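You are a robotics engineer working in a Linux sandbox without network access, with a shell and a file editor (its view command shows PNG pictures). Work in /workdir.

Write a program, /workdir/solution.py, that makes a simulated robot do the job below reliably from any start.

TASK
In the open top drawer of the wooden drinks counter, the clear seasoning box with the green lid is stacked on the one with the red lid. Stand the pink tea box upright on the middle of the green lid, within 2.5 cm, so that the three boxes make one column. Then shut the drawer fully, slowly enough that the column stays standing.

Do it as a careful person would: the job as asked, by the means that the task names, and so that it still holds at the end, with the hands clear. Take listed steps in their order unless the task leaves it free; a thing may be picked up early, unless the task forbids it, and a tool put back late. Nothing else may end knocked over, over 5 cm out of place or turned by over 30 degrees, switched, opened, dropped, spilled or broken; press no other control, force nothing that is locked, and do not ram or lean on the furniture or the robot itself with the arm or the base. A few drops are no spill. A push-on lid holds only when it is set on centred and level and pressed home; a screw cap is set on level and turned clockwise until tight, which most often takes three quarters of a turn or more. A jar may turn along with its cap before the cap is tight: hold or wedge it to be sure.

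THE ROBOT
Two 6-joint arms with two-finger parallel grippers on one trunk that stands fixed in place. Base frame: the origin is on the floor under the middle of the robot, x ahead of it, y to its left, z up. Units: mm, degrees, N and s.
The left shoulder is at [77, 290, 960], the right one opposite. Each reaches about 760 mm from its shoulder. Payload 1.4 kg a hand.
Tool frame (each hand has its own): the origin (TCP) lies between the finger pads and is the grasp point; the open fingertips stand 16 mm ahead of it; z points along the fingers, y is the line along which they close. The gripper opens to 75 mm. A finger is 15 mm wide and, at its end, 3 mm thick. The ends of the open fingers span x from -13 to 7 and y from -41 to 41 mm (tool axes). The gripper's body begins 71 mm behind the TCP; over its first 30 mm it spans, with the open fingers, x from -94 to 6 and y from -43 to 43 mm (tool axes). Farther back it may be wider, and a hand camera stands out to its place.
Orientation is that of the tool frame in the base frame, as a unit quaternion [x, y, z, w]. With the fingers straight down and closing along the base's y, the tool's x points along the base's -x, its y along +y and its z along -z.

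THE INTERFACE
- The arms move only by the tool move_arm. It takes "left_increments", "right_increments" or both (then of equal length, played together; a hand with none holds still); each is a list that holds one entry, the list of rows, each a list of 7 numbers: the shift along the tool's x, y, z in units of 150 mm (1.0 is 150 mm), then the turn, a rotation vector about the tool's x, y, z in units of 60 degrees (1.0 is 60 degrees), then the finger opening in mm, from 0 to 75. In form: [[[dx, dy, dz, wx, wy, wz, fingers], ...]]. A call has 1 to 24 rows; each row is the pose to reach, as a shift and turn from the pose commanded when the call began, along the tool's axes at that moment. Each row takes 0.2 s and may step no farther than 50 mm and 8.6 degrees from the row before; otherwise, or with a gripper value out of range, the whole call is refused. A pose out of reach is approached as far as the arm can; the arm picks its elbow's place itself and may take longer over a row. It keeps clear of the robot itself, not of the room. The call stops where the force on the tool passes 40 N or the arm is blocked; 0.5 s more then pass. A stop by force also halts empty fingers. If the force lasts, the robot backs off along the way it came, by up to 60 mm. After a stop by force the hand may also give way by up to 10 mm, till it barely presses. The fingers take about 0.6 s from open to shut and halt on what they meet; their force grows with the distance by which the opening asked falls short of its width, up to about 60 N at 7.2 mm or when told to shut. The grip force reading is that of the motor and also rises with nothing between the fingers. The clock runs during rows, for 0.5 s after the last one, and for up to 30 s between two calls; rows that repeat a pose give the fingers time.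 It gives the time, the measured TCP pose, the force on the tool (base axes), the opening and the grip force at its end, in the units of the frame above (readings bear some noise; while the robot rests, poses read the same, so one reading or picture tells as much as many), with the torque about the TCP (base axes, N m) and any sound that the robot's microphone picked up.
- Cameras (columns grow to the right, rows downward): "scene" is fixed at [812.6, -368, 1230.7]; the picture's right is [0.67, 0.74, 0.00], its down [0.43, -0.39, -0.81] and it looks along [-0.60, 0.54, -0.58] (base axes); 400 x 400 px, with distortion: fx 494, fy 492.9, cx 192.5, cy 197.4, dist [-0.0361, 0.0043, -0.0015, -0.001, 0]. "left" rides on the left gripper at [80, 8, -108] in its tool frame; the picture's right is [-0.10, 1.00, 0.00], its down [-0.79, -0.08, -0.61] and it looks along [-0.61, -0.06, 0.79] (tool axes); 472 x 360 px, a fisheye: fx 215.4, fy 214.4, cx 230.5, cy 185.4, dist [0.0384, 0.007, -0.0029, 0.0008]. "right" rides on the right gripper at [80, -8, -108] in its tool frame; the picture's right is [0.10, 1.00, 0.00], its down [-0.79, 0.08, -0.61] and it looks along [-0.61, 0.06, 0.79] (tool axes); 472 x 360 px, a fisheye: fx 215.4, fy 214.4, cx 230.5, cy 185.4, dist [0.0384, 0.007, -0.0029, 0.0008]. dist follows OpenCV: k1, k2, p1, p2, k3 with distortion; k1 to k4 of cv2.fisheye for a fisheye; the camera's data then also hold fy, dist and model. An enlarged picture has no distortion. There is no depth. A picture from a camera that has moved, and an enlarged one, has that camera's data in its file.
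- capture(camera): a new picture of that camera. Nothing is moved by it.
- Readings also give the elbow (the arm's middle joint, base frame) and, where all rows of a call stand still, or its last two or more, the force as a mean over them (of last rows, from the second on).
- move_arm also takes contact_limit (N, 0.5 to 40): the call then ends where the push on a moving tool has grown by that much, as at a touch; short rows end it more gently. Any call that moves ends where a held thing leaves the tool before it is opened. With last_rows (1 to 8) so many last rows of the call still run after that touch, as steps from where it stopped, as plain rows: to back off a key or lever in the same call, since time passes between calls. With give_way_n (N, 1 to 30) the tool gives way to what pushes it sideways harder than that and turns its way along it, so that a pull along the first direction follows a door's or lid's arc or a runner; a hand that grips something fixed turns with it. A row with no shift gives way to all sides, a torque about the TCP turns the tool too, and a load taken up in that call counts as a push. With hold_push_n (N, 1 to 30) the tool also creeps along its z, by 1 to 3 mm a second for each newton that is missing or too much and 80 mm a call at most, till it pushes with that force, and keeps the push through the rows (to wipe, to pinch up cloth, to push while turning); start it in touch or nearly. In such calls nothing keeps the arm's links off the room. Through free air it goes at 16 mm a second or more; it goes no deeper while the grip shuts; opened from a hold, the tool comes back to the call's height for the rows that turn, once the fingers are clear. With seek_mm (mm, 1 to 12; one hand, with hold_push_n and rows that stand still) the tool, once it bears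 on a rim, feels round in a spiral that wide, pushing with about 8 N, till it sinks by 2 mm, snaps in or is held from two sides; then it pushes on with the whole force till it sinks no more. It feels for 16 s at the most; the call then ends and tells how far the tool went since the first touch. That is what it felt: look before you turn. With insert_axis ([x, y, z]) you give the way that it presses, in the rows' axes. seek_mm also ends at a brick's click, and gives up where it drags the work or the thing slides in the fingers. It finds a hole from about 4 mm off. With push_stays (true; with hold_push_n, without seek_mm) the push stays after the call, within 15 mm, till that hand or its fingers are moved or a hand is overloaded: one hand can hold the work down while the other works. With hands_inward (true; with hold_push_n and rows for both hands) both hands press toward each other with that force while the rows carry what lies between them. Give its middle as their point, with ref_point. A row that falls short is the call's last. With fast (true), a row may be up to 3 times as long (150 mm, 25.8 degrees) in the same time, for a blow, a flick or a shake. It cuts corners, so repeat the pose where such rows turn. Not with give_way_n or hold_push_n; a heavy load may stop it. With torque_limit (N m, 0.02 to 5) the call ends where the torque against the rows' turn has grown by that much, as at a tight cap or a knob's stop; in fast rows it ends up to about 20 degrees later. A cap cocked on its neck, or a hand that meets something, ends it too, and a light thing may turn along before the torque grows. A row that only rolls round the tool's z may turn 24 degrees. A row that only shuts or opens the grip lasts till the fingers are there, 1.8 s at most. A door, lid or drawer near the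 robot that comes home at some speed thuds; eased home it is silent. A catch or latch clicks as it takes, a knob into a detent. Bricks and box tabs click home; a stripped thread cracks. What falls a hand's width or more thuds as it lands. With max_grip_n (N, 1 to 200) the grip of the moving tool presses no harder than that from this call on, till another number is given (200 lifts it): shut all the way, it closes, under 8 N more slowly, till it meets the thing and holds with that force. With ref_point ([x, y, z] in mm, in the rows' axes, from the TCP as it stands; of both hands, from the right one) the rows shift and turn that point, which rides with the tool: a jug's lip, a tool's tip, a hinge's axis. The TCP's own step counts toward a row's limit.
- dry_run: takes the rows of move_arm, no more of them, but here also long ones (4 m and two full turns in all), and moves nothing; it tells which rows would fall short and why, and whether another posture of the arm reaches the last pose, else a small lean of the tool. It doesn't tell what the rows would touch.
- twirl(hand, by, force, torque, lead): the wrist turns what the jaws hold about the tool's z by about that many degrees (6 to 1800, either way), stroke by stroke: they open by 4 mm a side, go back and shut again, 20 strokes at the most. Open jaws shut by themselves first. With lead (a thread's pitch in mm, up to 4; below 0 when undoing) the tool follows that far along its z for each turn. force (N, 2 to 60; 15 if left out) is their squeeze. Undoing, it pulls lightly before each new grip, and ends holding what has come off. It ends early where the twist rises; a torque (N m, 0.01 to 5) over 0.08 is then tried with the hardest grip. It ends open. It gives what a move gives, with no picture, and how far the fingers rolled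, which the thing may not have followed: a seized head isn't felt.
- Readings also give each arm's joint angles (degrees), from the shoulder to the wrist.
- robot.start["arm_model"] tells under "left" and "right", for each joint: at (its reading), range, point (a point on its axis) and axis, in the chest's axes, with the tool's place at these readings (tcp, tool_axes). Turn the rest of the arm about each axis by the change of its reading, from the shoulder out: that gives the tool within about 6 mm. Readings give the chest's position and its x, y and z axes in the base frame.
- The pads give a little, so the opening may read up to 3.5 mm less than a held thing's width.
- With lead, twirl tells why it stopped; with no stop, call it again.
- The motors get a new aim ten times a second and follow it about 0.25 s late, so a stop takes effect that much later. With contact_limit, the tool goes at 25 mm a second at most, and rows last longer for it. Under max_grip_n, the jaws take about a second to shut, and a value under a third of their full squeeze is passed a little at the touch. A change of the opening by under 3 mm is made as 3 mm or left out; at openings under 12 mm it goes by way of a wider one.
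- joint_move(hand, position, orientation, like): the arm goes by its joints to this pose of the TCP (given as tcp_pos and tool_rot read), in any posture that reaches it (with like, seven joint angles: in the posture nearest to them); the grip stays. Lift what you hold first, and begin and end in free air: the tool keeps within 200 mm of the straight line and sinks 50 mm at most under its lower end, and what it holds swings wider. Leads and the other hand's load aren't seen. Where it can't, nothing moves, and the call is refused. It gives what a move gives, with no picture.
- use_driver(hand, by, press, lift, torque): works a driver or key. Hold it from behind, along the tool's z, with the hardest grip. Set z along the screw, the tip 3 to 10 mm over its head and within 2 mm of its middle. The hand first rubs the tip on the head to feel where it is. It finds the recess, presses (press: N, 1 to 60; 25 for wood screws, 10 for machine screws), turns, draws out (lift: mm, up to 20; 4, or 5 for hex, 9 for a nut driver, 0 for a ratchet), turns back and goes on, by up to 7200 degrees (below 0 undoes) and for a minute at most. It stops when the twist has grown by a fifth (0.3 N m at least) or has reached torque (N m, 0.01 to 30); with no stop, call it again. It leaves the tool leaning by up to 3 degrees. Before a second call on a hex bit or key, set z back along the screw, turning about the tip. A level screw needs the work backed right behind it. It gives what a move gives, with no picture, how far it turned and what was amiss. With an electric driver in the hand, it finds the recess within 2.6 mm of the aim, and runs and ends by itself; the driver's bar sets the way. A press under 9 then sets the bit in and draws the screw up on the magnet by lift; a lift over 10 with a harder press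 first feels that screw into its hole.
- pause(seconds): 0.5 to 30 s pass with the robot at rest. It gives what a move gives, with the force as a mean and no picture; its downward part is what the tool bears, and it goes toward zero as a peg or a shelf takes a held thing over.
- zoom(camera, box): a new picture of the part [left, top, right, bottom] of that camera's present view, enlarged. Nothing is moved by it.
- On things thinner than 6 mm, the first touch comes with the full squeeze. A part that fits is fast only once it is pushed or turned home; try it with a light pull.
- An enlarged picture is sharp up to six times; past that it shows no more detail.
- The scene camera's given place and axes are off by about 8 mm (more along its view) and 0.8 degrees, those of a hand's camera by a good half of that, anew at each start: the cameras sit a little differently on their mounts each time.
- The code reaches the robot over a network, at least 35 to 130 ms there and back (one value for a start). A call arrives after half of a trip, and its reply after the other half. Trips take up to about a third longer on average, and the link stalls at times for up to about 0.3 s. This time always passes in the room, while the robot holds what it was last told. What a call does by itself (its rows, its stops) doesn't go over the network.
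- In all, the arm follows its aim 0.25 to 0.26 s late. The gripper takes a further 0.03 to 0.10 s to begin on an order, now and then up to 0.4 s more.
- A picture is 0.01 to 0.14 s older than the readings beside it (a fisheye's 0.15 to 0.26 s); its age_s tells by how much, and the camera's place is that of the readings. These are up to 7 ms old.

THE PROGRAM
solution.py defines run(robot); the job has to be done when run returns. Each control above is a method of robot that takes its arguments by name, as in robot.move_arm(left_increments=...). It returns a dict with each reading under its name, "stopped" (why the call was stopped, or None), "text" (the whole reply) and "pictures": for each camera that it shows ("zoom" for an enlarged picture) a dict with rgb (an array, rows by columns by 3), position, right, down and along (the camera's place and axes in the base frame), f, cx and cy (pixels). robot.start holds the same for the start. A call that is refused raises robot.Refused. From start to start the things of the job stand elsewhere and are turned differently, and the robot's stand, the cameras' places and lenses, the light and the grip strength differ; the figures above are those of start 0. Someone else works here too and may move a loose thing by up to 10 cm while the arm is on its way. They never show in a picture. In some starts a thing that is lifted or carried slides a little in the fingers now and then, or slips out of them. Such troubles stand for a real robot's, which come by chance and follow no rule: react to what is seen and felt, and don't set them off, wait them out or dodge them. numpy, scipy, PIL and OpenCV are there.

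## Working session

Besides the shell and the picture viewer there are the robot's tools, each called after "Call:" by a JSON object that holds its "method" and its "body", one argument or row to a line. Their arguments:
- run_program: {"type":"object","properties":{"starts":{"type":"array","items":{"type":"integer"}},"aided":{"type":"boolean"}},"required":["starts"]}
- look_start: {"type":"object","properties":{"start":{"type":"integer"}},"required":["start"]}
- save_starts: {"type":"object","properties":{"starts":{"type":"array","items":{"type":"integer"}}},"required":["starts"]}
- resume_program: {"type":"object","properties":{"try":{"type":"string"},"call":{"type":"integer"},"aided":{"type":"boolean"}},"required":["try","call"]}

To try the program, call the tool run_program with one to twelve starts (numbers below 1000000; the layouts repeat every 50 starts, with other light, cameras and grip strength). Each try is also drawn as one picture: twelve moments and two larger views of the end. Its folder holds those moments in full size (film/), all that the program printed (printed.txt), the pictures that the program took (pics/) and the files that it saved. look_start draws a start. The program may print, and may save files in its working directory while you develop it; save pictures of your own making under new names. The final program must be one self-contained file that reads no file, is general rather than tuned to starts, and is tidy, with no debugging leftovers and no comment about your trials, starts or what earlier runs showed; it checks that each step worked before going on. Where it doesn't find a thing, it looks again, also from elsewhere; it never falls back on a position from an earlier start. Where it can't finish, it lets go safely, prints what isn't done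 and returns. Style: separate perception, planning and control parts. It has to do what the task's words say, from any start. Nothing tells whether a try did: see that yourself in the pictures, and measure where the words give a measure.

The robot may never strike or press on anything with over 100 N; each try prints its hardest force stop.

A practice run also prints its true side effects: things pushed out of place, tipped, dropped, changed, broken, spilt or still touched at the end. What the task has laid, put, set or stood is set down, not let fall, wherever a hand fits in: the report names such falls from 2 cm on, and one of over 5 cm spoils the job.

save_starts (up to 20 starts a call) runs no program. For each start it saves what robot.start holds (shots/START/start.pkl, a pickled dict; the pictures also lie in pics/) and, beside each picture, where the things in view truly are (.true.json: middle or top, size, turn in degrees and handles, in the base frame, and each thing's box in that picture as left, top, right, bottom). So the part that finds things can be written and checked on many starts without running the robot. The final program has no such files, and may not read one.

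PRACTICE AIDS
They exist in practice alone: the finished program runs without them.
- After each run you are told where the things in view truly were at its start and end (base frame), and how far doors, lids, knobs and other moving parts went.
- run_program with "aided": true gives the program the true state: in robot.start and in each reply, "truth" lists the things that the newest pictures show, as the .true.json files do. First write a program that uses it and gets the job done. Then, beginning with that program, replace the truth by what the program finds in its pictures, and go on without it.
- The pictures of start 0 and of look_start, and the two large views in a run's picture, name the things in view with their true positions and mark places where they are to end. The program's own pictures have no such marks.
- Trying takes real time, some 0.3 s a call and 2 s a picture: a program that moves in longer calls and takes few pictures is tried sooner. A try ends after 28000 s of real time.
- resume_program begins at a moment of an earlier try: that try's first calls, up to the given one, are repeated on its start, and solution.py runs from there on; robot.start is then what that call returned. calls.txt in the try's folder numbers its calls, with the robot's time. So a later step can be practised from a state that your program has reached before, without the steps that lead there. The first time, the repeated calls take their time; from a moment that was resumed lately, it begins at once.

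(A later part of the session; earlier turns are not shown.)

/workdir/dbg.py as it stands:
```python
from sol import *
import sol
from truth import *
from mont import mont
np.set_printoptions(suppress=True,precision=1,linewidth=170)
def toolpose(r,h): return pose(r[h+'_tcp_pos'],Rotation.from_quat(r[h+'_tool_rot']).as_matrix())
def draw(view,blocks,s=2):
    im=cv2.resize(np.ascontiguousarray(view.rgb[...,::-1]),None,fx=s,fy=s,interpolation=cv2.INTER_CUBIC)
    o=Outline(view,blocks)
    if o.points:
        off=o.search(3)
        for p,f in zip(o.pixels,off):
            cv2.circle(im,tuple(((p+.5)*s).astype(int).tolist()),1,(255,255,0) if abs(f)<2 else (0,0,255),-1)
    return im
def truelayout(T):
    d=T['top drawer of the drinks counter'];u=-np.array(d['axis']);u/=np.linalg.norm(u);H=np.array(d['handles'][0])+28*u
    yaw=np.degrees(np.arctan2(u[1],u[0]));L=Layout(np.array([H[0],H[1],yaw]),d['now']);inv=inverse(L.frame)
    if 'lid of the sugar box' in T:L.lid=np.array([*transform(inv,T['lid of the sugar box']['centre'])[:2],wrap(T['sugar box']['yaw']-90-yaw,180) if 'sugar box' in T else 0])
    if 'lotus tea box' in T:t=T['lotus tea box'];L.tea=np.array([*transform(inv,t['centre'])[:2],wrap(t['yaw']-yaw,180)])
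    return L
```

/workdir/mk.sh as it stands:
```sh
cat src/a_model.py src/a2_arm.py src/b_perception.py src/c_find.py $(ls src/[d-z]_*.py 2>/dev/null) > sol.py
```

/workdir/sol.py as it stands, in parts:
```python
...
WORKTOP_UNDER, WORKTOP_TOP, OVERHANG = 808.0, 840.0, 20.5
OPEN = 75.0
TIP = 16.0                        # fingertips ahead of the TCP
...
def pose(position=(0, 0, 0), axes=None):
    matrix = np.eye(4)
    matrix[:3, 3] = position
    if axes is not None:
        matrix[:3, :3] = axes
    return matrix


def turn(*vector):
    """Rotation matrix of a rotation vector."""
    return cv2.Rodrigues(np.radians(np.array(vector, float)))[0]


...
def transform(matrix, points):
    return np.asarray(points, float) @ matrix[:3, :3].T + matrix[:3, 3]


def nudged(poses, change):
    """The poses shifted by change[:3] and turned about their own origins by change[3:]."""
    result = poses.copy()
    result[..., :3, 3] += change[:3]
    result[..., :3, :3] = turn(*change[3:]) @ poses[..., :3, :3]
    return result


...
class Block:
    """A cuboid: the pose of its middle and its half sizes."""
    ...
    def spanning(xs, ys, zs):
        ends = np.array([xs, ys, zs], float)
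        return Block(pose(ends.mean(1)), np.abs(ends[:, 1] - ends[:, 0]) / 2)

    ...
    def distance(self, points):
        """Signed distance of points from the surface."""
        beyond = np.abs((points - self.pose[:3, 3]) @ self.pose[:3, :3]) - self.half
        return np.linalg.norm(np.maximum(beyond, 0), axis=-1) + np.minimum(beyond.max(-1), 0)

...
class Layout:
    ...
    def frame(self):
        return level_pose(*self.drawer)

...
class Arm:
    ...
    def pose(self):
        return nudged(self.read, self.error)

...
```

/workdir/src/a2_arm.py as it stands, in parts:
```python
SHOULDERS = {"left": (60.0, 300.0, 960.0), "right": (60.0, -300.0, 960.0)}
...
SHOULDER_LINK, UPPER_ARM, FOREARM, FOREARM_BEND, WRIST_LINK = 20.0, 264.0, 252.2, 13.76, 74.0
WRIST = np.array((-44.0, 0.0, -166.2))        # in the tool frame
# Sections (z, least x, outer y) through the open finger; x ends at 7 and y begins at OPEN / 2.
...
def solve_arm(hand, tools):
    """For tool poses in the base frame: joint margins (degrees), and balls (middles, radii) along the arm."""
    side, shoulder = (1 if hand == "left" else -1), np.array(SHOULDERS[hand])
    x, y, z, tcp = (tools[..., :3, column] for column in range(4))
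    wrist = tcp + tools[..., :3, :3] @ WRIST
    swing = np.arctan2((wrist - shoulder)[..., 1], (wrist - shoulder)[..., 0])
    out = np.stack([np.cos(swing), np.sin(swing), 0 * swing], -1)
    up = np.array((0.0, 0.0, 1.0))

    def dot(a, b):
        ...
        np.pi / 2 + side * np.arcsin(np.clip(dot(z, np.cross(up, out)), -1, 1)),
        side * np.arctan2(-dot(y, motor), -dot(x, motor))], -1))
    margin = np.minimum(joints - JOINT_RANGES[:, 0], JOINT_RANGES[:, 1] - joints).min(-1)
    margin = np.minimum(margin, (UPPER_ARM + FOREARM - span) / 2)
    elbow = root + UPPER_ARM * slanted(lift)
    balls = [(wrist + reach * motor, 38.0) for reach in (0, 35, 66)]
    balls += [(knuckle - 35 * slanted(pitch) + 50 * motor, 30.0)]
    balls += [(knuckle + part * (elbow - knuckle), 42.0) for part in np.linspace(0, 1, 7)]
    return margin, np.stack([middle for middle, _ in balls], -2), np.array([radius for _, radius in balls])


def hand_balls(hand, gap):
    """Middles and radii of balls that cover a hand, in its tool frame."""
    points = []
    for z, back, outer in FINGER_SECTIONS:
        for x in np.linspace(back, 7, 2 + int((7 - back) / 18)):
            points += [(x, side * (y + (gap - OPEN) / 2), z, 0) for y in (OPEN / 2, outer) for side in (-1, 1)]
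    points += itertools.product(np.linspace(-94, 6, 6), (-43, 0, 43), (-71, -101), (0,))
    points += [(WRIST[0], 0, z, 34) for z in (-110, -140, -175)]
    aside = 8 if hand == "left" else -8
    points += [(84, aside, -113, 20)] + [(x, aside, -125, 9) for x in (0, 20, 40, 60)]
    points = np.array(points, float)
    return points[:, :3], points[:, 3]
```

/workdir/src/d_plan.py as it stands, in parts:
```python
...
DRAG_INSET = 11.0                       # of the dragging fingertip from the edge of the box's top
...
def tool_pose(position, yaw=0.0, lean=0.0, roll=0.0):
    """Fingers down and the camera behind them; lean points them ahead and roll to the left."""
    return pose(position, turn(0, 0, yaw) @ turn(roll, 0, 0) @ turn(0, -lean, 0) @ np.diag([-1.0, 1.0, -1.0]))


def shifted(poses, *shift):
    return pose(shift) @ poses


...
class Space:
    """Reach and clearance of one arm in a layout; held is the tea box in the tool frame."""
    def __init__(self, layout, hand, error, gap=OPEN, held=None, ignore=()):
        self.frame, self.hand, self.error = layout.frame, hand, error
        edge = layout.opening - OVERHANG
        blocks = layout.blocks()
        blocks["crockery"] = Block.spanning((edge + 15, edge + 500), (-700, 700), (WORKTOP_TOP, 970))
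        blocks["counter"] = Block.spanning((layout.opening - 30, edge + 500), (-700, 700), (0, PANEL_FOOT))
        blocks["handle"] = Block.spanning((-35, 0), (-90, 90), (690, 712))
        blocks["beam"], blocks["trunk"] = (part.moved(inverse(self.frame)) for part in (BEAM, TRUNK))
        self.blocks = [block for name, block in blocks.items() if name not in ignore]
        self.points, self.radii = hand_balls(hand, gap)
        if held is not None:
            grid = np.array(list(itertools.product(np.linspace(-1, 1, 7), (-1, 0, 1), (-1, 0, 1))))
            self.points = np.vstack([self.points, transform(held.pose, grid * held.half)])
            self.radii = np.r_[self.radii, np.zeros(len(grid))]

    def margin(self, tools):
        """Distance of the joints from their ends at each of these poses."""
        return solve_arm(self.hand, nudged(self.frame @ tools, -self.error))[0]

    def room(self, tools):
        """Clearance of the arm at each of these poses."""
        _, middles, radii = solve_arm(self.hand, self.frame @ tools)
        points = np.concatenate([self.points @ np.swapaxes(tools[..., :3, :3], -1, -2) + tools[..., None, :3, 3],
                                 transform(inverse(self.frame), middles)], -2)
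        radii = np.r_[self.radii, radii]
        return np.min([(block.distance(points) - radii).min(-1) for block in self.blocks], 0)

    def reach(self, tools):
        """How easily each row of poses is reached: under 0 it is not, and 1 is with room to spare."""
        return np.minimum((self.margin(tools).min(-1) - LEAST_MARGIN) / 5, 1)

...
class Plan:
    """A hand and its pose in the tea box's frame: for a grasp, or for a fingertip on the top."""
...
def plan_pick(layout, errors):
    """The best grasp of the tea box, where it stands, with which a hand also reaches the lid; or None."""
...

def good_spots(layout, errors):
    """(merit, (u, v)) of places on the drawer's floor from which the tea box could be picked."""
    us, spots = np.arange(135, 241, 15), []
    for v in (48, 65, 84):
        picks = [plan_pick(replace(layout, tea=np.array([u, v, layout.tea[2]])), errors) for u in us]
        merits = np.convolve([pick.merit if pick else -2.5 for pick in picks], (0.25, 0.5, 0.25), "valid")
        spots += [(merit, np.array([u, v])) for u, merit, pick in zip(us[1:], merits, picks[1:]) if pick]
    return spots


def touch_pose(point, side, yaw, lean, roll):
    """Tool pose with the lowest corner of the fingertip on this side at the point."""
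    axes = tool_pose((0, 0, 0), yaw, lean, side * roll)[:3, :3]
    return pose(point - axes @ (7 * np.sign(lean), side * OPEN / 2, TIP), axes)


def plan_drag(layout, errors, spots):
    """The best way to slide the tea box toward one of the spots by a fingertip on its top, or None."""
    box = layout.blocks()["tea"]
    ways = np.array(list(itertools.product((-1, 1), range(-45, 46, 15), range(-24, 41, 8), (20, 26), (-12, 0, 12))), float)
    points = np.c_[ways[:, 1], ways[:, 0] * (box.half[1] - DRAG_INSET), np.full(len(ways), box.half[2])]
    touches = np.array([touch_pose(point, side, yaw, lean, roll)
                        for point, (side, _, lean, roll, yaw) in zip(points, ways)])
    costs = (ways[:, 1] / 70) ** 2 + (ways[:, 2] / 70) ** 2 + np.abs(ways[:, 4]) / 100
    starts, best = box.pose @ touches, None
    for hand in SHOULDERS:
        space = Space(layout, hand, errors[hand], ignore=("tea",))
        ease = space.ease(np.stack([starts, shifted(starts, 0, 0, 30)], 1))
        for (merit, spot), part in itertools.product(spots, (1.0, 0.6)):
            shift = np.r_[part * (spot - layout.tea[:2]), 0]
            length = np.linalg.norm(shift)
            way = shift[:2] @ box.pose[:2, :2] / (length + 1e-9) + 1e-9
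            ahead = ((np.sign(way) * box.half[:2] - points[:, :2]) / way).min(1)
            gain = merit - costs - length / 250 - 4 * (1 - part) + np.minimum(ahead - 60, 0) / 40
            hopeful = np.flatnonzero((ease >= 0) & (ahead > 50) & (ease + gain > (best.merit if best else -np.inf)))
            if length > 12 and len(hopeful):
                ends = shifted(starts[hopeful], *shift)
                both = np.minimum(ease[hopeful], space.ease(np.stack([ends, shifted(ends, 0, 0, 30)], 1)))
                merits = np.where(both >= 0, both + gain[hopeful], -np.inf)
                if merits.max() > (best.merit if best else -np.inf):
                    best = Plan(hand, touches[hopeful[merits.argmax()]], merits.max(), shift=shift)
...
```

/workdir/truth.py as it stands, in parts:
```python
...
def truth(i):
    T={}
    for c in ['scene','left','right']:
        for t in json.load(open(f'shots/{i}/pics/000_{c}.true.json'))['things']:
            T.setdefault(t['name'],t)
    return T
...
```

View /workdir/v/a.png

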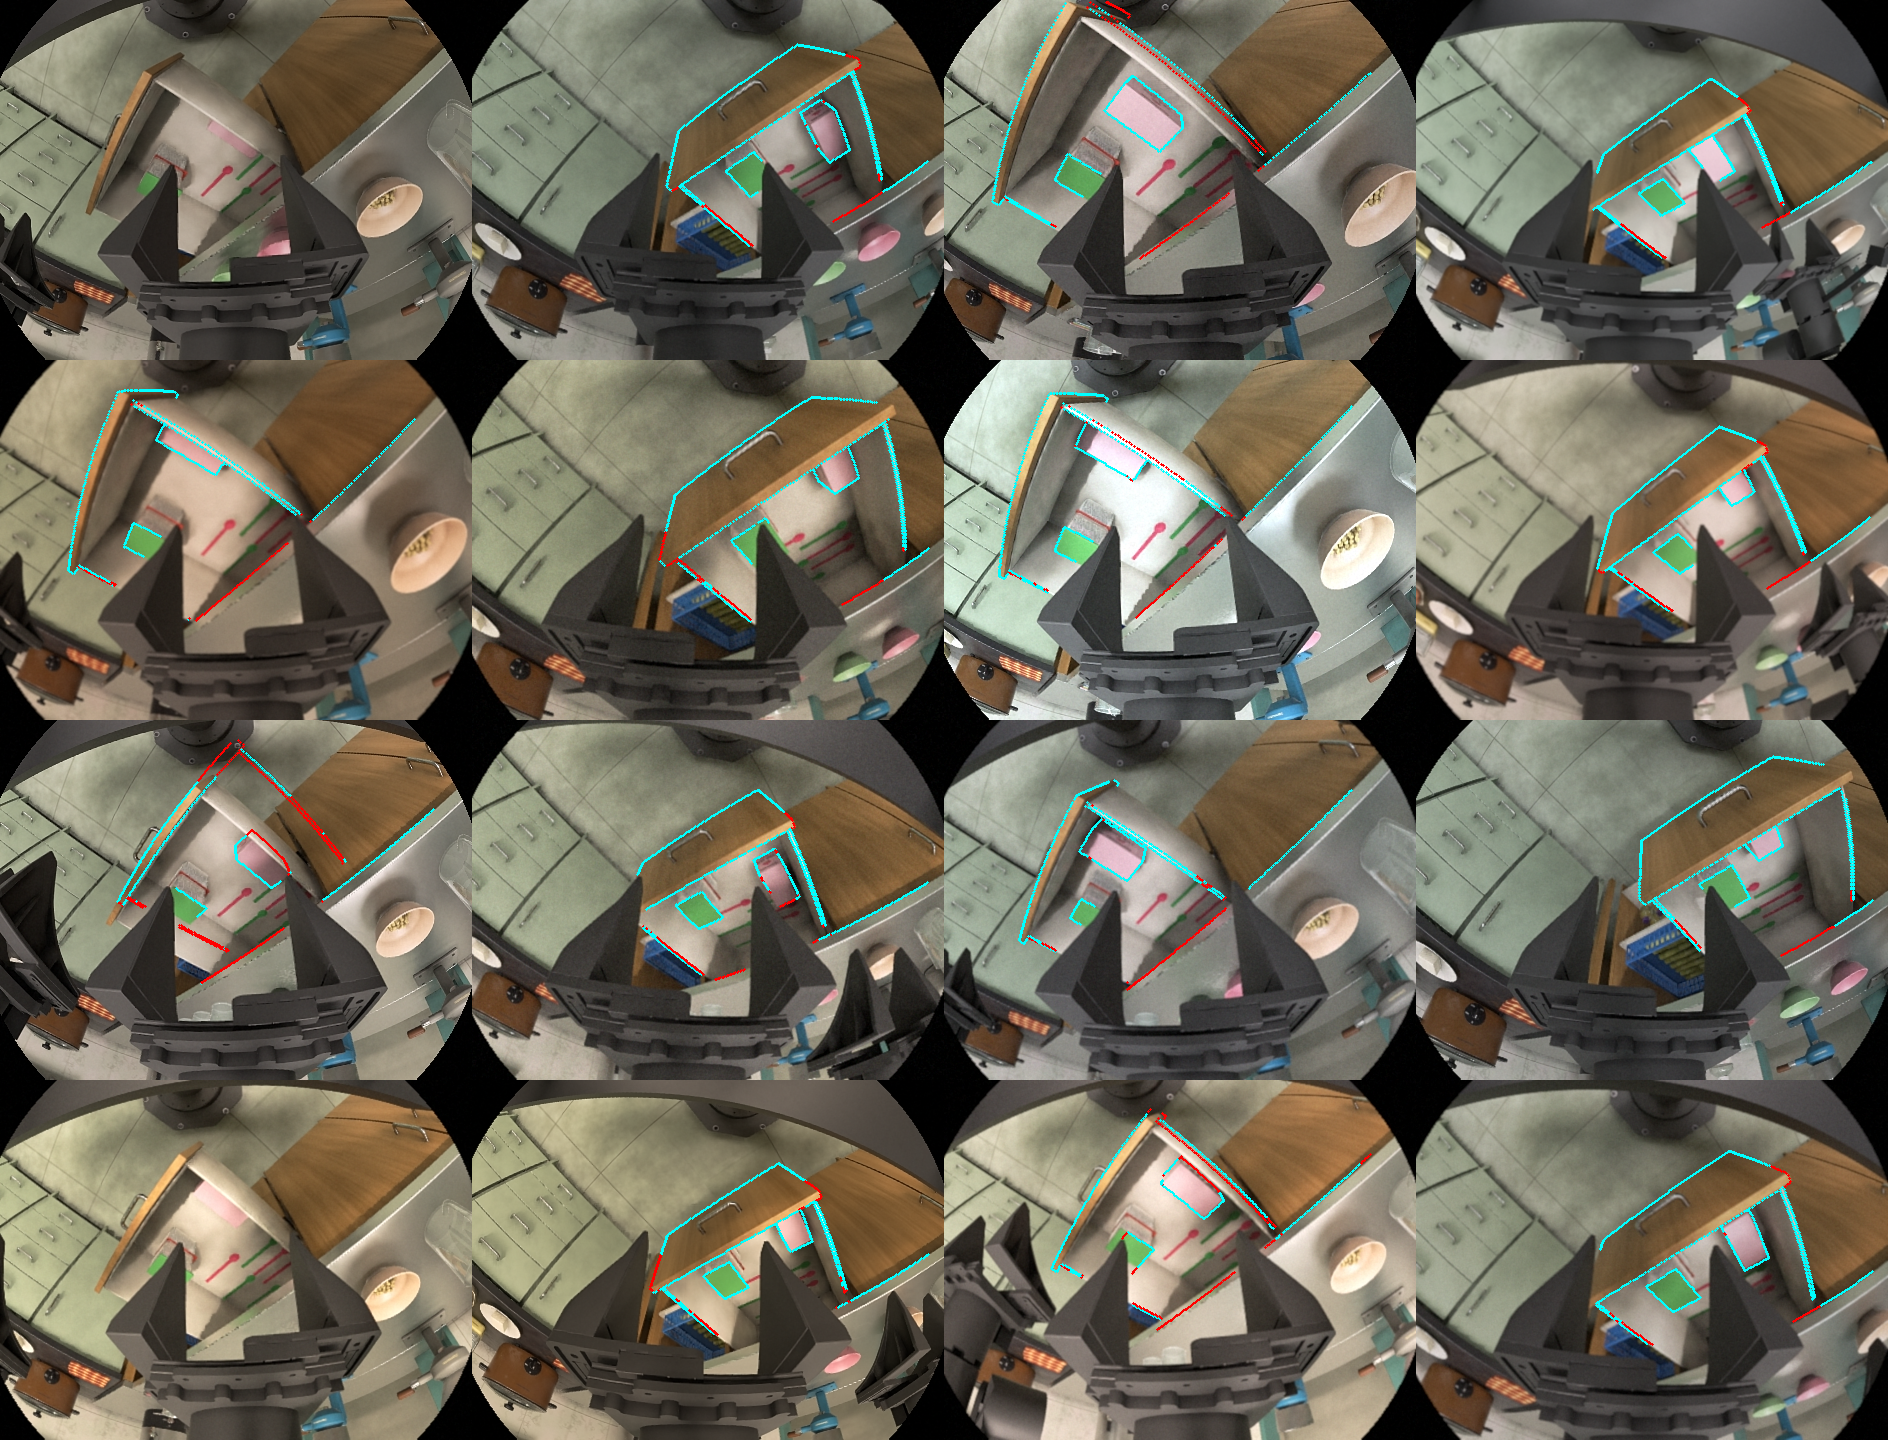

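```bash
cd /workdir && python - <<'E'
s=open('src/a2_arm.py').read()
s=s.replace('''"""For tool poses in the base frame: joint margins (degrees), and balls (middles, radii) along the arm."""''','''"""For tool poses in the base frame: joint angles, their margin, and balls (middles, radii) along the arm."""''')
s=s.replace("    return margin, np.stack(","    return joints, margin, np.stack(")
s=s.replace('''WRIST = np''','''STIFFNESS = np.array((80, 80, 80, 10, 10, 10)) * 1000 * np.radians(1) ** 2     # of the joints, N mm per degree squared
FRICTION_LAG = np.array((0.25, 0.7, 0.5, 0.25, 0.25, 0.2))      # by which the moving joints trail their command
WRIST = np''')
s=s.replace('''def hand_balls(''','''def overshoot(hand, tool, tip, force, way):
    """Shift and turn by which the command has to pass the tool's pose for its tip to push so while it moves."""
    joints = solve_arm(hand, np.array([tool] + [nudged(tool, 0.01 * unit) for unit in np.eye(6)]))[0]
    per_move = (joints[1:] - joints[0]).T / 0.01
    per_joint = np.linalg.inv(per_move)
    effort = np.r_[force, np.radians(np.cross(tool[:3, :3] @ tip, force))] @ per_joint
    return per_joint @ (effort / STIFFNESS + FRICTION_LAG * np.tanh(30 * per_move[:, :3] @ way))


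def hand_balls(''')
open('src/a2_arm.py','w').write(s)

s=open('src/d_plan.py').read()
s=s.replace("-self.error))[0]","-self.error))[1]").replace("_, middles, radii = solve_arm(self.hand, self.frame @ tools)","middles, radii = solve_arm(self.hand, self.frame @ tools)[2:]")
s=s.replace('''        blocks["handle"]''','''        for side in (-1, 1):
            blocks[f"doors {side}"] = Block.spanning((layout.opening - 35, edge + 500), (side * 200, side * 700),
                                                     (0, WORKTOP_UNDER))
        blocks["handle"]''')
a=s.index('def good_spots(')
s=s[:a]+'''def good_spots(layout, errors):
    """Rows of u, v and merit for the places on the drawer's floor from which the tea box could be picked."""
    us, spots = np.arange(135, 241, 15), []
    for v in (48, 65, 84):
        picks = [plan_pick(replace(layout, tea=np.array([u, v, layout.tea[2]])), errors) for u in us]
        merits = np.convolve([pick.merit if pick else -2.5 for pick in picks], (0.25, 0.5, 0.25), "valid")
        spots += [(u, v, merit) for u, merit, pick in zip(us[1:], merits, picks[1:]) if pick]
    return np.array(spots)


def drag_goals(layout, spots):
    """(worth, shift) of the straight slides that leave the tea box in a better place, best first."""
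    def worth(place):
        return np.max(spots[:, 2] - np.linalg.norm(spots[:, :2] - place, axis=1) / 30)

    blocks, here = layout.blocks(), layout.tea[:2]
    rim = transform(blocks["tea"].pose, np.array(list(itertools.product(np.linspace(-1, 1, 9), (-1, 0, 1), (0,))))
                    * blocks["tea"].half)

    def room(shift):
        return min(blocks[name].distance(rim + shift).min() for name in ("front", "left wall", "right wall", "stack"))

    angles = np.radians(np.arange(0, 360, 15))
    shifts = [np.r_[spot[:2] - here, 0] for spot in spots]
    shifts += [length * np.array([np.cos(angle), np.sin(angle), 0]) for angle in angles for length in (25, 40, 60)]
    goals = [(worth(here + shift[:2]) - np.linalg.norm(shift) / 250, shift) for shift in shifts
             if np.linalg.norm(shift) > 12 and all(room(part * shift) > min(room(0), 8) - 1 for part in (0.3, 0.6, 1))]
    return sorted((goal for goal in goals if goal[0] > min(worth(here) + 0.3, spots[:, 2].max() - 0.6)),
                  key=lambda goal: -goal[0])


def fingertip(tool):
    """The corner of a fingertip, in the tool frame, that touches a box's top when the open hand leans this way."""
    return np.array([-7 * np.sign(tool[2, 0]), OPEN / 2 * np.sign(tool[2, 1]), TIP])


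def plan_drag(layout, errors, spots):
    """The best way to slide the tea box toward the spots by a fingertip on its top, or None."""
    box = layout.blocks()["tea"]
    ways = np.array(list(itertools.product((-1, 1), range(-45, 46, 15), range(-32, 41, 8), (20, 27), (-14, 0, 14))))
    points = np.c_[ways[:, 1], ways[:, 0] * (box.half[1] - DRAG_INSET), np.full(len(ways), box.half[2])]
    touches = [tool_pose(point, yaw, lean, side * roll) for point, (side, _, lean, roll, yaw) in zip(points, ways)]
    touches = np.array([touch @ pose(-fingertip(touch)) for touch in touches])
    costs = (ways[:, 1] / 70) ** 2 + (ways[:, 2] / 70) ** 2 + np.abs(ways[:, 4]) / 100
    starts, goals, best = box.pose @ touches, drag_goals(layout, spots), None
    for hand in SHOULDERS:
        space = Space(layout, hand, errors[hand], ignore=("tea",))
        ease = space.ease(np.stack([starts, shifted(starts, 0, 0, 30)], 1))
        for worth, shift in goals:
            way = shift[:2] @ box.pose[:2, :2] / np.linalg.norm(shift) + 1e-9
            ahead = ((np.sign(way) * box.half[:2] - points[:, :2]) / way).min(1)
            gain = worth - costs + np.minimum(ahead - 60, 0) / 40
            hopeful = np.flatnonzero((ease >= 0) & (ahead > 48) & (ease + gain > (best.merit if best else -np.inf)))
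            if len(hopeful):
                ends = shifted(starts[hopeful], *shift)
                both = np.minimum(ease[hopeful], space.ease(np.stack([ends, shifted(ends, 0, 0, 30)], 1)))
                merits = np.where(both >= 0, both + gain[hopeful], -np.inf)
                if merits.max() > (best.merit if best else -np.inf):
                    best = Plan(hand, touches[hopeful[merits.argmax()]], merits.max(), shift=shift)
    return best


def plan_view(layout, hand, error, near=(125, 20)):
    """A pose over the drawer from which this hand's camera sees into it."""
    ways = np.array(list(itertools.product(range(35, 176, 15), range(-70, 111, 15), (-30, -15, 0), (0, 8, 16, 24))))
    tools = np.array([tool_pose((u, v, VIEW_HEIGHT), yaw, lean) for u, v, yaw, lean in ways])
    costs = (((ways - (*near, 0, 0)) / (60, 60, 40, 25)) ** 2).sum(1)
    return tools[np.argmax(4 * Space(layout, hand, error).ease(tools[:, None]) - costs)]


def plan_push(layout, errors):
    """The hand, and its pose with the shut fingers on the open drawer's front, that best pushes the drawer home."""
    ways = np.array(list(itertools.product(range(-140, 141, 35), (690, 735), (-20, 0, 20), range(45, 86, 10),
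                                           range(-90, 91, 45))), float)
    tools = np.array([tool_pose((0, v, z), yaw, lean) @ pose((0, 0, -TIP), turn(0, 0, spin))
                      for v, z, yaw, lean, spin in ways])
    drawer, best = ("panel", "handle", "front", "left wall", "right wall", "floor", "lid", "stack", "tea"), None
    for hand in SHOULDERS:
        along = np.stack([shifted(tools, part * layout.opening, 0, 0) for part in (1.08, 1, 0.66, 0.33, 0)], 1)
        space = Space(layout, hand, errors[hand], gap=0, ignore=drawer)
        ease = np.minimum(space.reach(along), Space(layout, hand, errors[hand], gap=0).ease(
            np.stack([shifted(tools, -back, 0, 0) for back in (18, 50)], 1)))
        for index in np.flatnonzero(ease >= 0):
            room = space.room(along[index, 1:]).min()
            give = max(np.linalg.norm(overshoot(hand, layout.frame @ tool, (0, 0, TIP), layout.frame[:3, 0],
                                                np.zeros(3))[3:]) for tool in along[index, (1, 4)])
            merit = ease[index] + min(room, 35) / 20 - give - abs(ways[index, 2]) / 100 - abs(ways[index, 0]) / 700
            if room > 15 and (best is None or merit > best.merit):
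                best = Plan(hand, tools[index], merit)
    return best
'''
s=s.replace('''BEAM = ''','''VIEW_HEIGHT = 885.0                     # of the TCP while its camera looks the drawer over
BEAM = ''')
open('src/d_plan.py','w').write(s)
E
sh mk.sh; cat > p2.py <<'E'
from dbg import *
import time
E={h:np.zeros(6) for h in SHOULDERS};SP={}
def desc(o):
    g=o.tool;return '%s m%4.1f z %s x %s p %s'%(o.hand[0],o.merit,g[:3,2]*10,g[:3,0]*10,g[:3,3])
for i in range(30):
    L=truelayout(truth(i));k=tuple(L.drawer.round());print(i,L.drawer,L.tea)
    if k not in SP:
        SP[k]=good_spots(L,E);t0=time.time();o=plan_push(L,E);print('      PUSH',desc(o) if o else None,round(time.time()-t0,1),[overshoot(o.hand,L.frame@shifted(o.tool,d,0,0),(0,0,16),10*L.frame[:3,0],np.zeros(3)) for d in(0,300)] if o else '')
        for h in SHOULDERS:t=plan_view(L,h,E[h]);print('      view',h,t[:3,3],t[:3,2]*10,t[:3,0]*10)
    for n in range(4):
        t0=time.time();o=plan_pick(L,E)
        if o and (o.merit>SP[k][:,2].max()-0.8):print('      PICK',desc(o));break
        d=plan_drag(L,E,SP[k]);print('      DRAG',(desc(d),L.tea+d.shift) if d else None,round(time.time()-t0,1),'(pick %s)'%(o and round(o.merit,1)))
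        if not d:break
        L=replace(L,tea=L.tea+d.shift)
E
python p2.py
```

```text
0 [ 380.8 -107.2   45. ] [211.  127.3   0. ]
      PUSH r m 1.8 z [ 9.1  0.  -4.2] x [-0. 10. -0.] p [-14.5 -70.  741.8] 0.5 [array([23.3,  6.5, 21.7,  0.4, -7. ,  0.4]), array([19.6, 18.7, 47.6,  3.6, -8. , -0.6])]
      view left [125.  35. 885.] [ 1.4  0.  -9.9] [-9.9  0.  -1.4]
      view right [110.  20. 885.] [ 1.4  0.  -9.9] [-9.9  0.  -1.4]
      DRAG ('r m 1.4 z [ 5.3  2.9 -8. ] x [-8.5  1.8 -5. ] p [ -2.5 -19.6  40.9]', array([195.,  84.,   0.])) 0.4 (pick None)
      PICK r m 0.8 z [ 4.5  0.  -8.9] x [-8.9  0.  -4.5] p [ 0.   0.  11.5]
1 [380.8 -37.2  45. ] [158.   71.4   0. ]
      PUSH None 0.4 
      view left [125.  20. 885.] [  0.   0. -10.] [-10.   0.   0.]
      view right [ 95.  20. 885.] [ 2.8  0.  -9.6] [-9.6  0.  -2.8]
      PICK r m-0.3 z [ 5.   0.  -8.7] x [-8.7  0.  -5. ] p [24.   0.  11.5]
2 [ 380.8 -107.2   45. ] [103.5 135.8   0. ]
      DRAG ('l m-1.2 z [ 0.   3.4 -9.4] x [-10.   0.   0.] p [ 30.  -19.2  39.7]', array([116. , 114.1,   0. ])) 0.5 (pick None)
      DRAG ('l m-0.4 z [-0.8  3.3 -9.4] x [-9.7 -2.4  0. ] p [  9.8 -18.   39.7]', array([140.2, 107.6,   0. ])) 0.5 (pick None)
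      DRAG ('r m 0.7 z [ 3.2  4.  -8.6] x [-9.2 -0.9 -3.8] p [ 24.9 -18.5  41.1]', array([152.7,  86. ,   0. ])) 0.5 (pick None)
      PICK r m 0.6 z [ 3.1  0.  -9.5] x [-9.5  0.  -3.1] p [16.   0.  11.5]
3 [ 380.8 -107.2   45. ] [ 85.1 120.2   0. ]
      DRAG None 0.5 (pick None)
4 [380.8 -37.2  45. ] [225.1 111.7   0. ]
      DRAG ('l m 0.6 z [ 5.3  2.9 -8. ] x [-8.5  1.8 -5. ] p [-17.5 -19.6  40.9]', array([210.,  84.,   0.])) 0.4 (pick None)
      PICK r m 0.1 z [ 5.4  0.  -8.4] x [-8.4  0.  -5.4] p [-24.    0.   11.5]
5 [ 380.8 -107.2   45. ] [92.2 53.7  0. ]
      DRAG ('l m-0.8 z [-3.5 -2.5 -9. ] x [-9.1  3.2  2.6] p [-7.3 19.  40.9]', array([117.2,  53.7,   0. ])) 0.6 (pick None)
      DRAG ('l m 0.1 z [-0.8 -3.3 -9.4] x [-9.7  2.4  0. ] p [ 9.8 18.  39.7]', array([142.2,  53.7,   0. ])) 0.6 (pick None)
      PICK r m 0.1 z [ 3.1  0.  -9.5] x [-9.5  0.  -3.1] p [24.   0.  11.5]
6 [380.8 -37.2  45. ] [129.  125.9   0. ]
      DRAG ('l m-0.0 z [ 1.4  3.4 -9.3] x [-9.9  0.5 -1.3] p [ 19.7 -19.5  40.5]', array([165.,  84.,   0.])) 0.5 (pick None)
      PICK r m-0.2 z [ 5.   0.  -8.7] x [-8.7  0.  -5. ] p [16.   0.  11.5]
7 [344.8  -1.2  45. ] [170.  103.2   0. ]
      PUSH None 0.4 
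      view left [125.  20. 885.] [  0.   0. -10.] [-10.   0.   0.]
      view right [ 95.  20. 885.] [ 2.8  0.  -9.6] [-9.6  0.  -2.8]
      DRAG ('l m 1.9 z [ 1.4  3.4 -9.3] x [-9.9  0.5 -1.3] p [  4.7 -19.5  40.5]', array([150.,  84.,   0.])) 0.9 (pick None)
      PICK l m 1.0 z [  0.   0. -10.] x [10. -0.  0.] p [ 0.   0.  11.5]
8 [344.8  -1.2  45. ] [173.5 106.8   0. ]
      DRAG ('l m 1.8 z [ 1.4  3.4 -9.3] x [-9.9  0.5 -1.3] p [  4.7 -19.5  40.5]', array([150.,  84.,   0.])) 0.9 (pick None)
      PICK l m 1.0 z [  0.   0. -10.] x [10. -0.  0.] p [ 0.   0.  11.5]
9 [ 380.8 -107.2   45. ] [218.8 132.2   0. ]
      DRAG ('r m 0.9 z [ 5.3  2.9 -8. ] x [-8.5  1.8 -5. ] p [ -2.5 -19.6  40.9]', array([195.,  84.,   0.])) 0.4 (pick None)
      PICK r m 0.8 z [ 4.5  0.  -8.9] x [-8.9  0.  -4.5] p [ 0.   0.  11.5]
10 [ 450.8 -107.2   45. ] [173.5  41.7   0. ]
      PUSH None 0.4 
      view left [125.  80. 885.] [ 2.7 -0.7 -9.6] [-9.3  2.5 -2.8]
      view right [ 80.  20. 885.] [ 2.8  0.  -9.6] [-9.6  0.  -2.8]
      DRAG ('l m 0.1 z [ 3.2 -4.  -8.6] x [-9.2  0.9 -3.8] p [-5.1 18.5 41.1]', array([213.5,  41.7,   0. ])) 0.5 (pick None)
      PICK r m-0.2 z [ 5.9  0.  -8.1] x [-8.1  0.  -5.9] p [-24.    0.   11.5]
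11 [ 450.8 -107.2   45. ] [177.1 110.3   0. ]
      DRAG ('r m 0.2 z [ 6.9  1.  -7.2] x [-6.9  4.  -6. ] p [ 15.3 -17.1  40.4]', array([195.,  84.,   0.])) 0.3 (pick None)
      PICK r m 0.0 z [ 5.   0.  -8.7] x [-8.7  0.  -5. ] p [-16.    0.   11.5]
12 [344.8 -72.2  45. ] [177.8  70.    0. ]
      PUSH r m 1.0 z [ 8.2  0.  -5.7] x [-0. 10. -0.] p [-13.1 -70.  744.2] 0.4 [array([35.9, 11.8, 31.8,  2.8, -9.7,  0.3]), array([29.1, 23. , 55.9,  5.9, -9.8, -0.9])]
      view left [125.  20. 885.] [  0.   0. -10.] [-10.   0.   0.]
      view right [110.  20. 885.] [ 1.4  0.  -9.9] [-9.9  0.  -1.4]
      PICK r m 0.9 z [ 3.6  0.  -9.3] x [-9.3  0.  -3.6] p [ 0.   0.  11.5]
13 [380.8 -37.2  45. ] [195.4  73.5   0. ]
      PICK r m 0.1 z [ 5.   0.  -8.7] x [-8.7  0.  -5. ] p [-16.    0.   11.5]
14 [ 380.8 -107.2   45. ] [185.5 113.1   0. ]
      DRAG ('r m 1.4 z [ 4.1  3.1 -8.6] x [-9.1  1.4 -3.8] p [ -0.1 -19.7  41.1]', array([180.,  84.,   0.])) 0.5 (pick None)
      PICK r m 0.9 z [ 3.6  0.  -9.3] x [-9.3  0.  -3.6] p [ 0.   0.  11.5]
15 [344.8  -1.2  45. ] [203.2  70.    0. ]
      PICK l m 0.9 z [ 3.1  0.  -9.5] x [-9.5  0.  -3.1] p [ 0.   0.  11.5]
16 [ 380.8 -107.2   45. ] [202.5 110.3   0. ]
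      DRAG ('r m 1.4 z [ 5.3  2.9 -8. ] x [-8.5  1.8 -5. ] p [ 12.5 -19.6  40.9]', array([180.,  84.,   0.])) 0.5 (pick None)
      PICK r m 0.9 z [ 3.6  0.  -9.3] x [-9.3  0.  -3.6] p [ 0.   0.  11.5]
17 [393. -45.  -0.] [202. 126.   0.]
      PUSH r m 0.5 z [ 7.1  0.  -7.1] x [ -0. -10.  -0.] p [ -11.3 -140.   701.3] 0.8 [array([ 44.1,  21.8,  32.8,   5.2, -10.8,  -0.8]), array([ 51.2,   6.8,  60.5,   3.1, -13.4,   0.5])]
      view left [110.  35. 885.] [ 3.9 -1.1 -9.1] [-8.8  2.4 -4.1]
      view right [ 95.  20. 885.] [ 2.8  0.  -9.6] [-9.6  0.  -2.8]
      DRAG ('r m 0.3 z [ 6.4  2.6 -7.2] x [-7.7  2.2 -6. ] p [ -4.9 -19.5  40.4]', array([225.,  84.,   0.])) 0.2 (pick None)
      PICK l m-0.1 z [ 6.7  0.  -7.4] x [-7.4  0.  -6.7] p [-32.    0.   11.5]
18 [ 450.8 -107.2   45. ] [160.1  21.2   0. ]
      DRAG ('l m-0.2 z [ 1.9 -3.9 -9. ] x [-9.6  1.4 -2.6] p [-2.8 17.9 40.9]', array([194.7,  41.2,   0. ])) 0.8 (pick None)
      PICK r m-0.4 z [ 5.4  0.  -8.4] x [-8.4  0.  -5.4] p [-16.    0.   11.5]
19 [ 380.8 -107.2   45. ] [217.4  68.6   0. ]
      PICK r m 0.6 z [ 4.5  0.  -8.9] x [-8.9  0.  -4.5] p [-16.    0.   11.5]
20 [380.8 -37.2  45. ] [160.1  79.2   0. ]
      PICK r m-0.3 z [ 5.   0.  -8.7] x [-8.7  0.  -5. ] p [16.   0.  11.5]
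21 [ 380.8 -107.2   45. ] [95.  38.2  0. ]
      DRAG ('l m-0.4 z [-3.5 -2.5 -9. ] x [-9.1  3.2  2.6] p [-7.3 19.  40.9]', array([116.7,  50.7,   0. ])) 0.7 (pick None)
      DRAG ('l m 0.3 z [-0.8 -3.3 -9.4] x [-9.7  2.4  0. ] p [ 9.8 18.  39.7]', array([141.7,  50.7,   0. ])) 0.6 (pick None)
      PICK r m 0.1 z [ 3.6  0.  -9.3] x [-9.3  0.  -3.6] p [32.   0.  11.5]
22 [344.8 -72.2  45. ] [174.2   4.2   0. ]
      DRAG ('l m 1.3 z [ 0.  -3.4 -9.4] x [-10.   0.   0.] p [-15.   19.2  39.7]', array([165.,  48.,   0.])) 0.6 (pick None)
      PICK r m 0.8 z [ 3.1  0.  -9.5] x [-9.5  0.  -3.1] p [ 8.   0.  11.5]
23 [ 380.8 -107.2   45. ] [101.4  16.3   0. ]
      DRAG ('l m-0.1 z [-0.8 -3.3 -9.4] x [-9.7  2.4  0. ] p [24.8 18.  39.7]', array([119.1,  33.9,   0. ])) 0.7 (pick None)
      DRAG ('l m 0.6 z [ 0.5 -3.6 -9.3] x [-9.7  1.9 -1.3] p [29.5 17.1 40.5]', array([140.7,  46.4,   0. ])) 0.8 (pick None)
      DRAG ('l m 1.4 z [ 0.5 -3.6 -9.3] x [-9.7  1.9 -1.3] p [-0.5 17.1 40.5]', array([165.,  48.,   0.])) 0.5 (pick 0.0)
      PICK r m 0.8 z [ 3.1  0.  -9.5] x [-9.5  0.  -3.1] p [ 8.   0.  11.5]
24 [ 380.8 -107.2   45. ] [139.6  95.5   0. ]
      DRAG ('r m 0.7 z [ 3.2  4.  -8.6] x [-9.2 -0.9 -3.8] p [ 24.9 -18.5  41.1]', array([150.,  84.,   0.])) 0.5 (pick -0.2)
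      PICK r m 0.4 z [ 3.6  0.  -9.3] x [-9.3  0.  -3.6] p [24.   0.  11.5]
25 [343.   5.  -0.] [182. 118.   0.]
      PUSH None 0.6 
      view left [110.  20. 885.] [ 1.4  0.  -9.9] [-9.9  0.  -1.4]
      view right [110.   5. 885.] [ 2.8  0.  -9.6] [-9.6  0.  -2.8]
      DRAG ('l m 1.4 z [ 5.3  2.9 -8. ] x [-8.5  1.8 -5. ] p [ 12.5 -19.6  40.9]', array([195.,  84.,   0.])) 0.4 (pick None)
      PICK l m 0.8 z [ 4.1  0.  -9.1] x [-9.1  0.  -4.1] p [ 0.   0.  11.5]
26 [415.8 -72.2  45. ] [117.   40.3   0. ]
      PUSH None 0.4 
      view left [110.  50. 885.] [  0.   0. -10.] [-10.   0.   0.]
      view right [ 95.  20. 885.] [ 2.8  0.  -9.6] [-9.6  0.  -2.8]
      DRAG ('l m-1.1 z [ 0.3 -4.7 -8.8] x [-9.8  1.8 -1.2] p [14.5 17.2 35.5]', array([142. ,  40.3,   0. ])) 0.7 (pick None)
      DRAG ('l m 0.4 z [ 0.5 -3.6 -9.3] x [-9.7  1.9 -1.3] p [-0.5 17.1 40.5]', array([165.,  48.,   0.])) 0.5 (pick -1.0)
      PICK r m-0.2 z [ 5.   0.  -8.7] x [-8.7  0.  -5. ] p [16.   0.  11.5]
27 [415.8 -72.2  45. ] [107.1  27.6   0. ]
      DRAG ('l m-1.1 z [ 0.3 -4.7 -8.8] x [-9.8  1.8 -1.2] p [29.5 17.2 35.5]', array([131.2,  34. ,   0. ])) 0.7 (pick None)
      DRAG ('l m-0.1 z [ 0.5 -3.6 -9.3] x [-9.7  1.9 -1.3] p [14.5 17.1 40.5]', array([150.,  48.,   0.])) 0.6 (pick None)
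      PICK r m-0.8 z [ 5.   0.  -8.7] x [-8.7  0.  -5. ] p [32.   0.  11.5]
28 [415.8 -72.2  45. ] [165.   61.5   0. ]
      PICK r m-0.1 z [ 4.5  0.  -8.9] x [-8.9  0.  -4.5] p [ 8.   0.  11.5]
29 [ 380.8 -107.2   45. ] [194.7  87.    0. ]
      PICK r m 0.8 z [ 4.5  0.  -8.9] x [-8.9  0.  -4.5] p [ 0.   0.  11.5]
```

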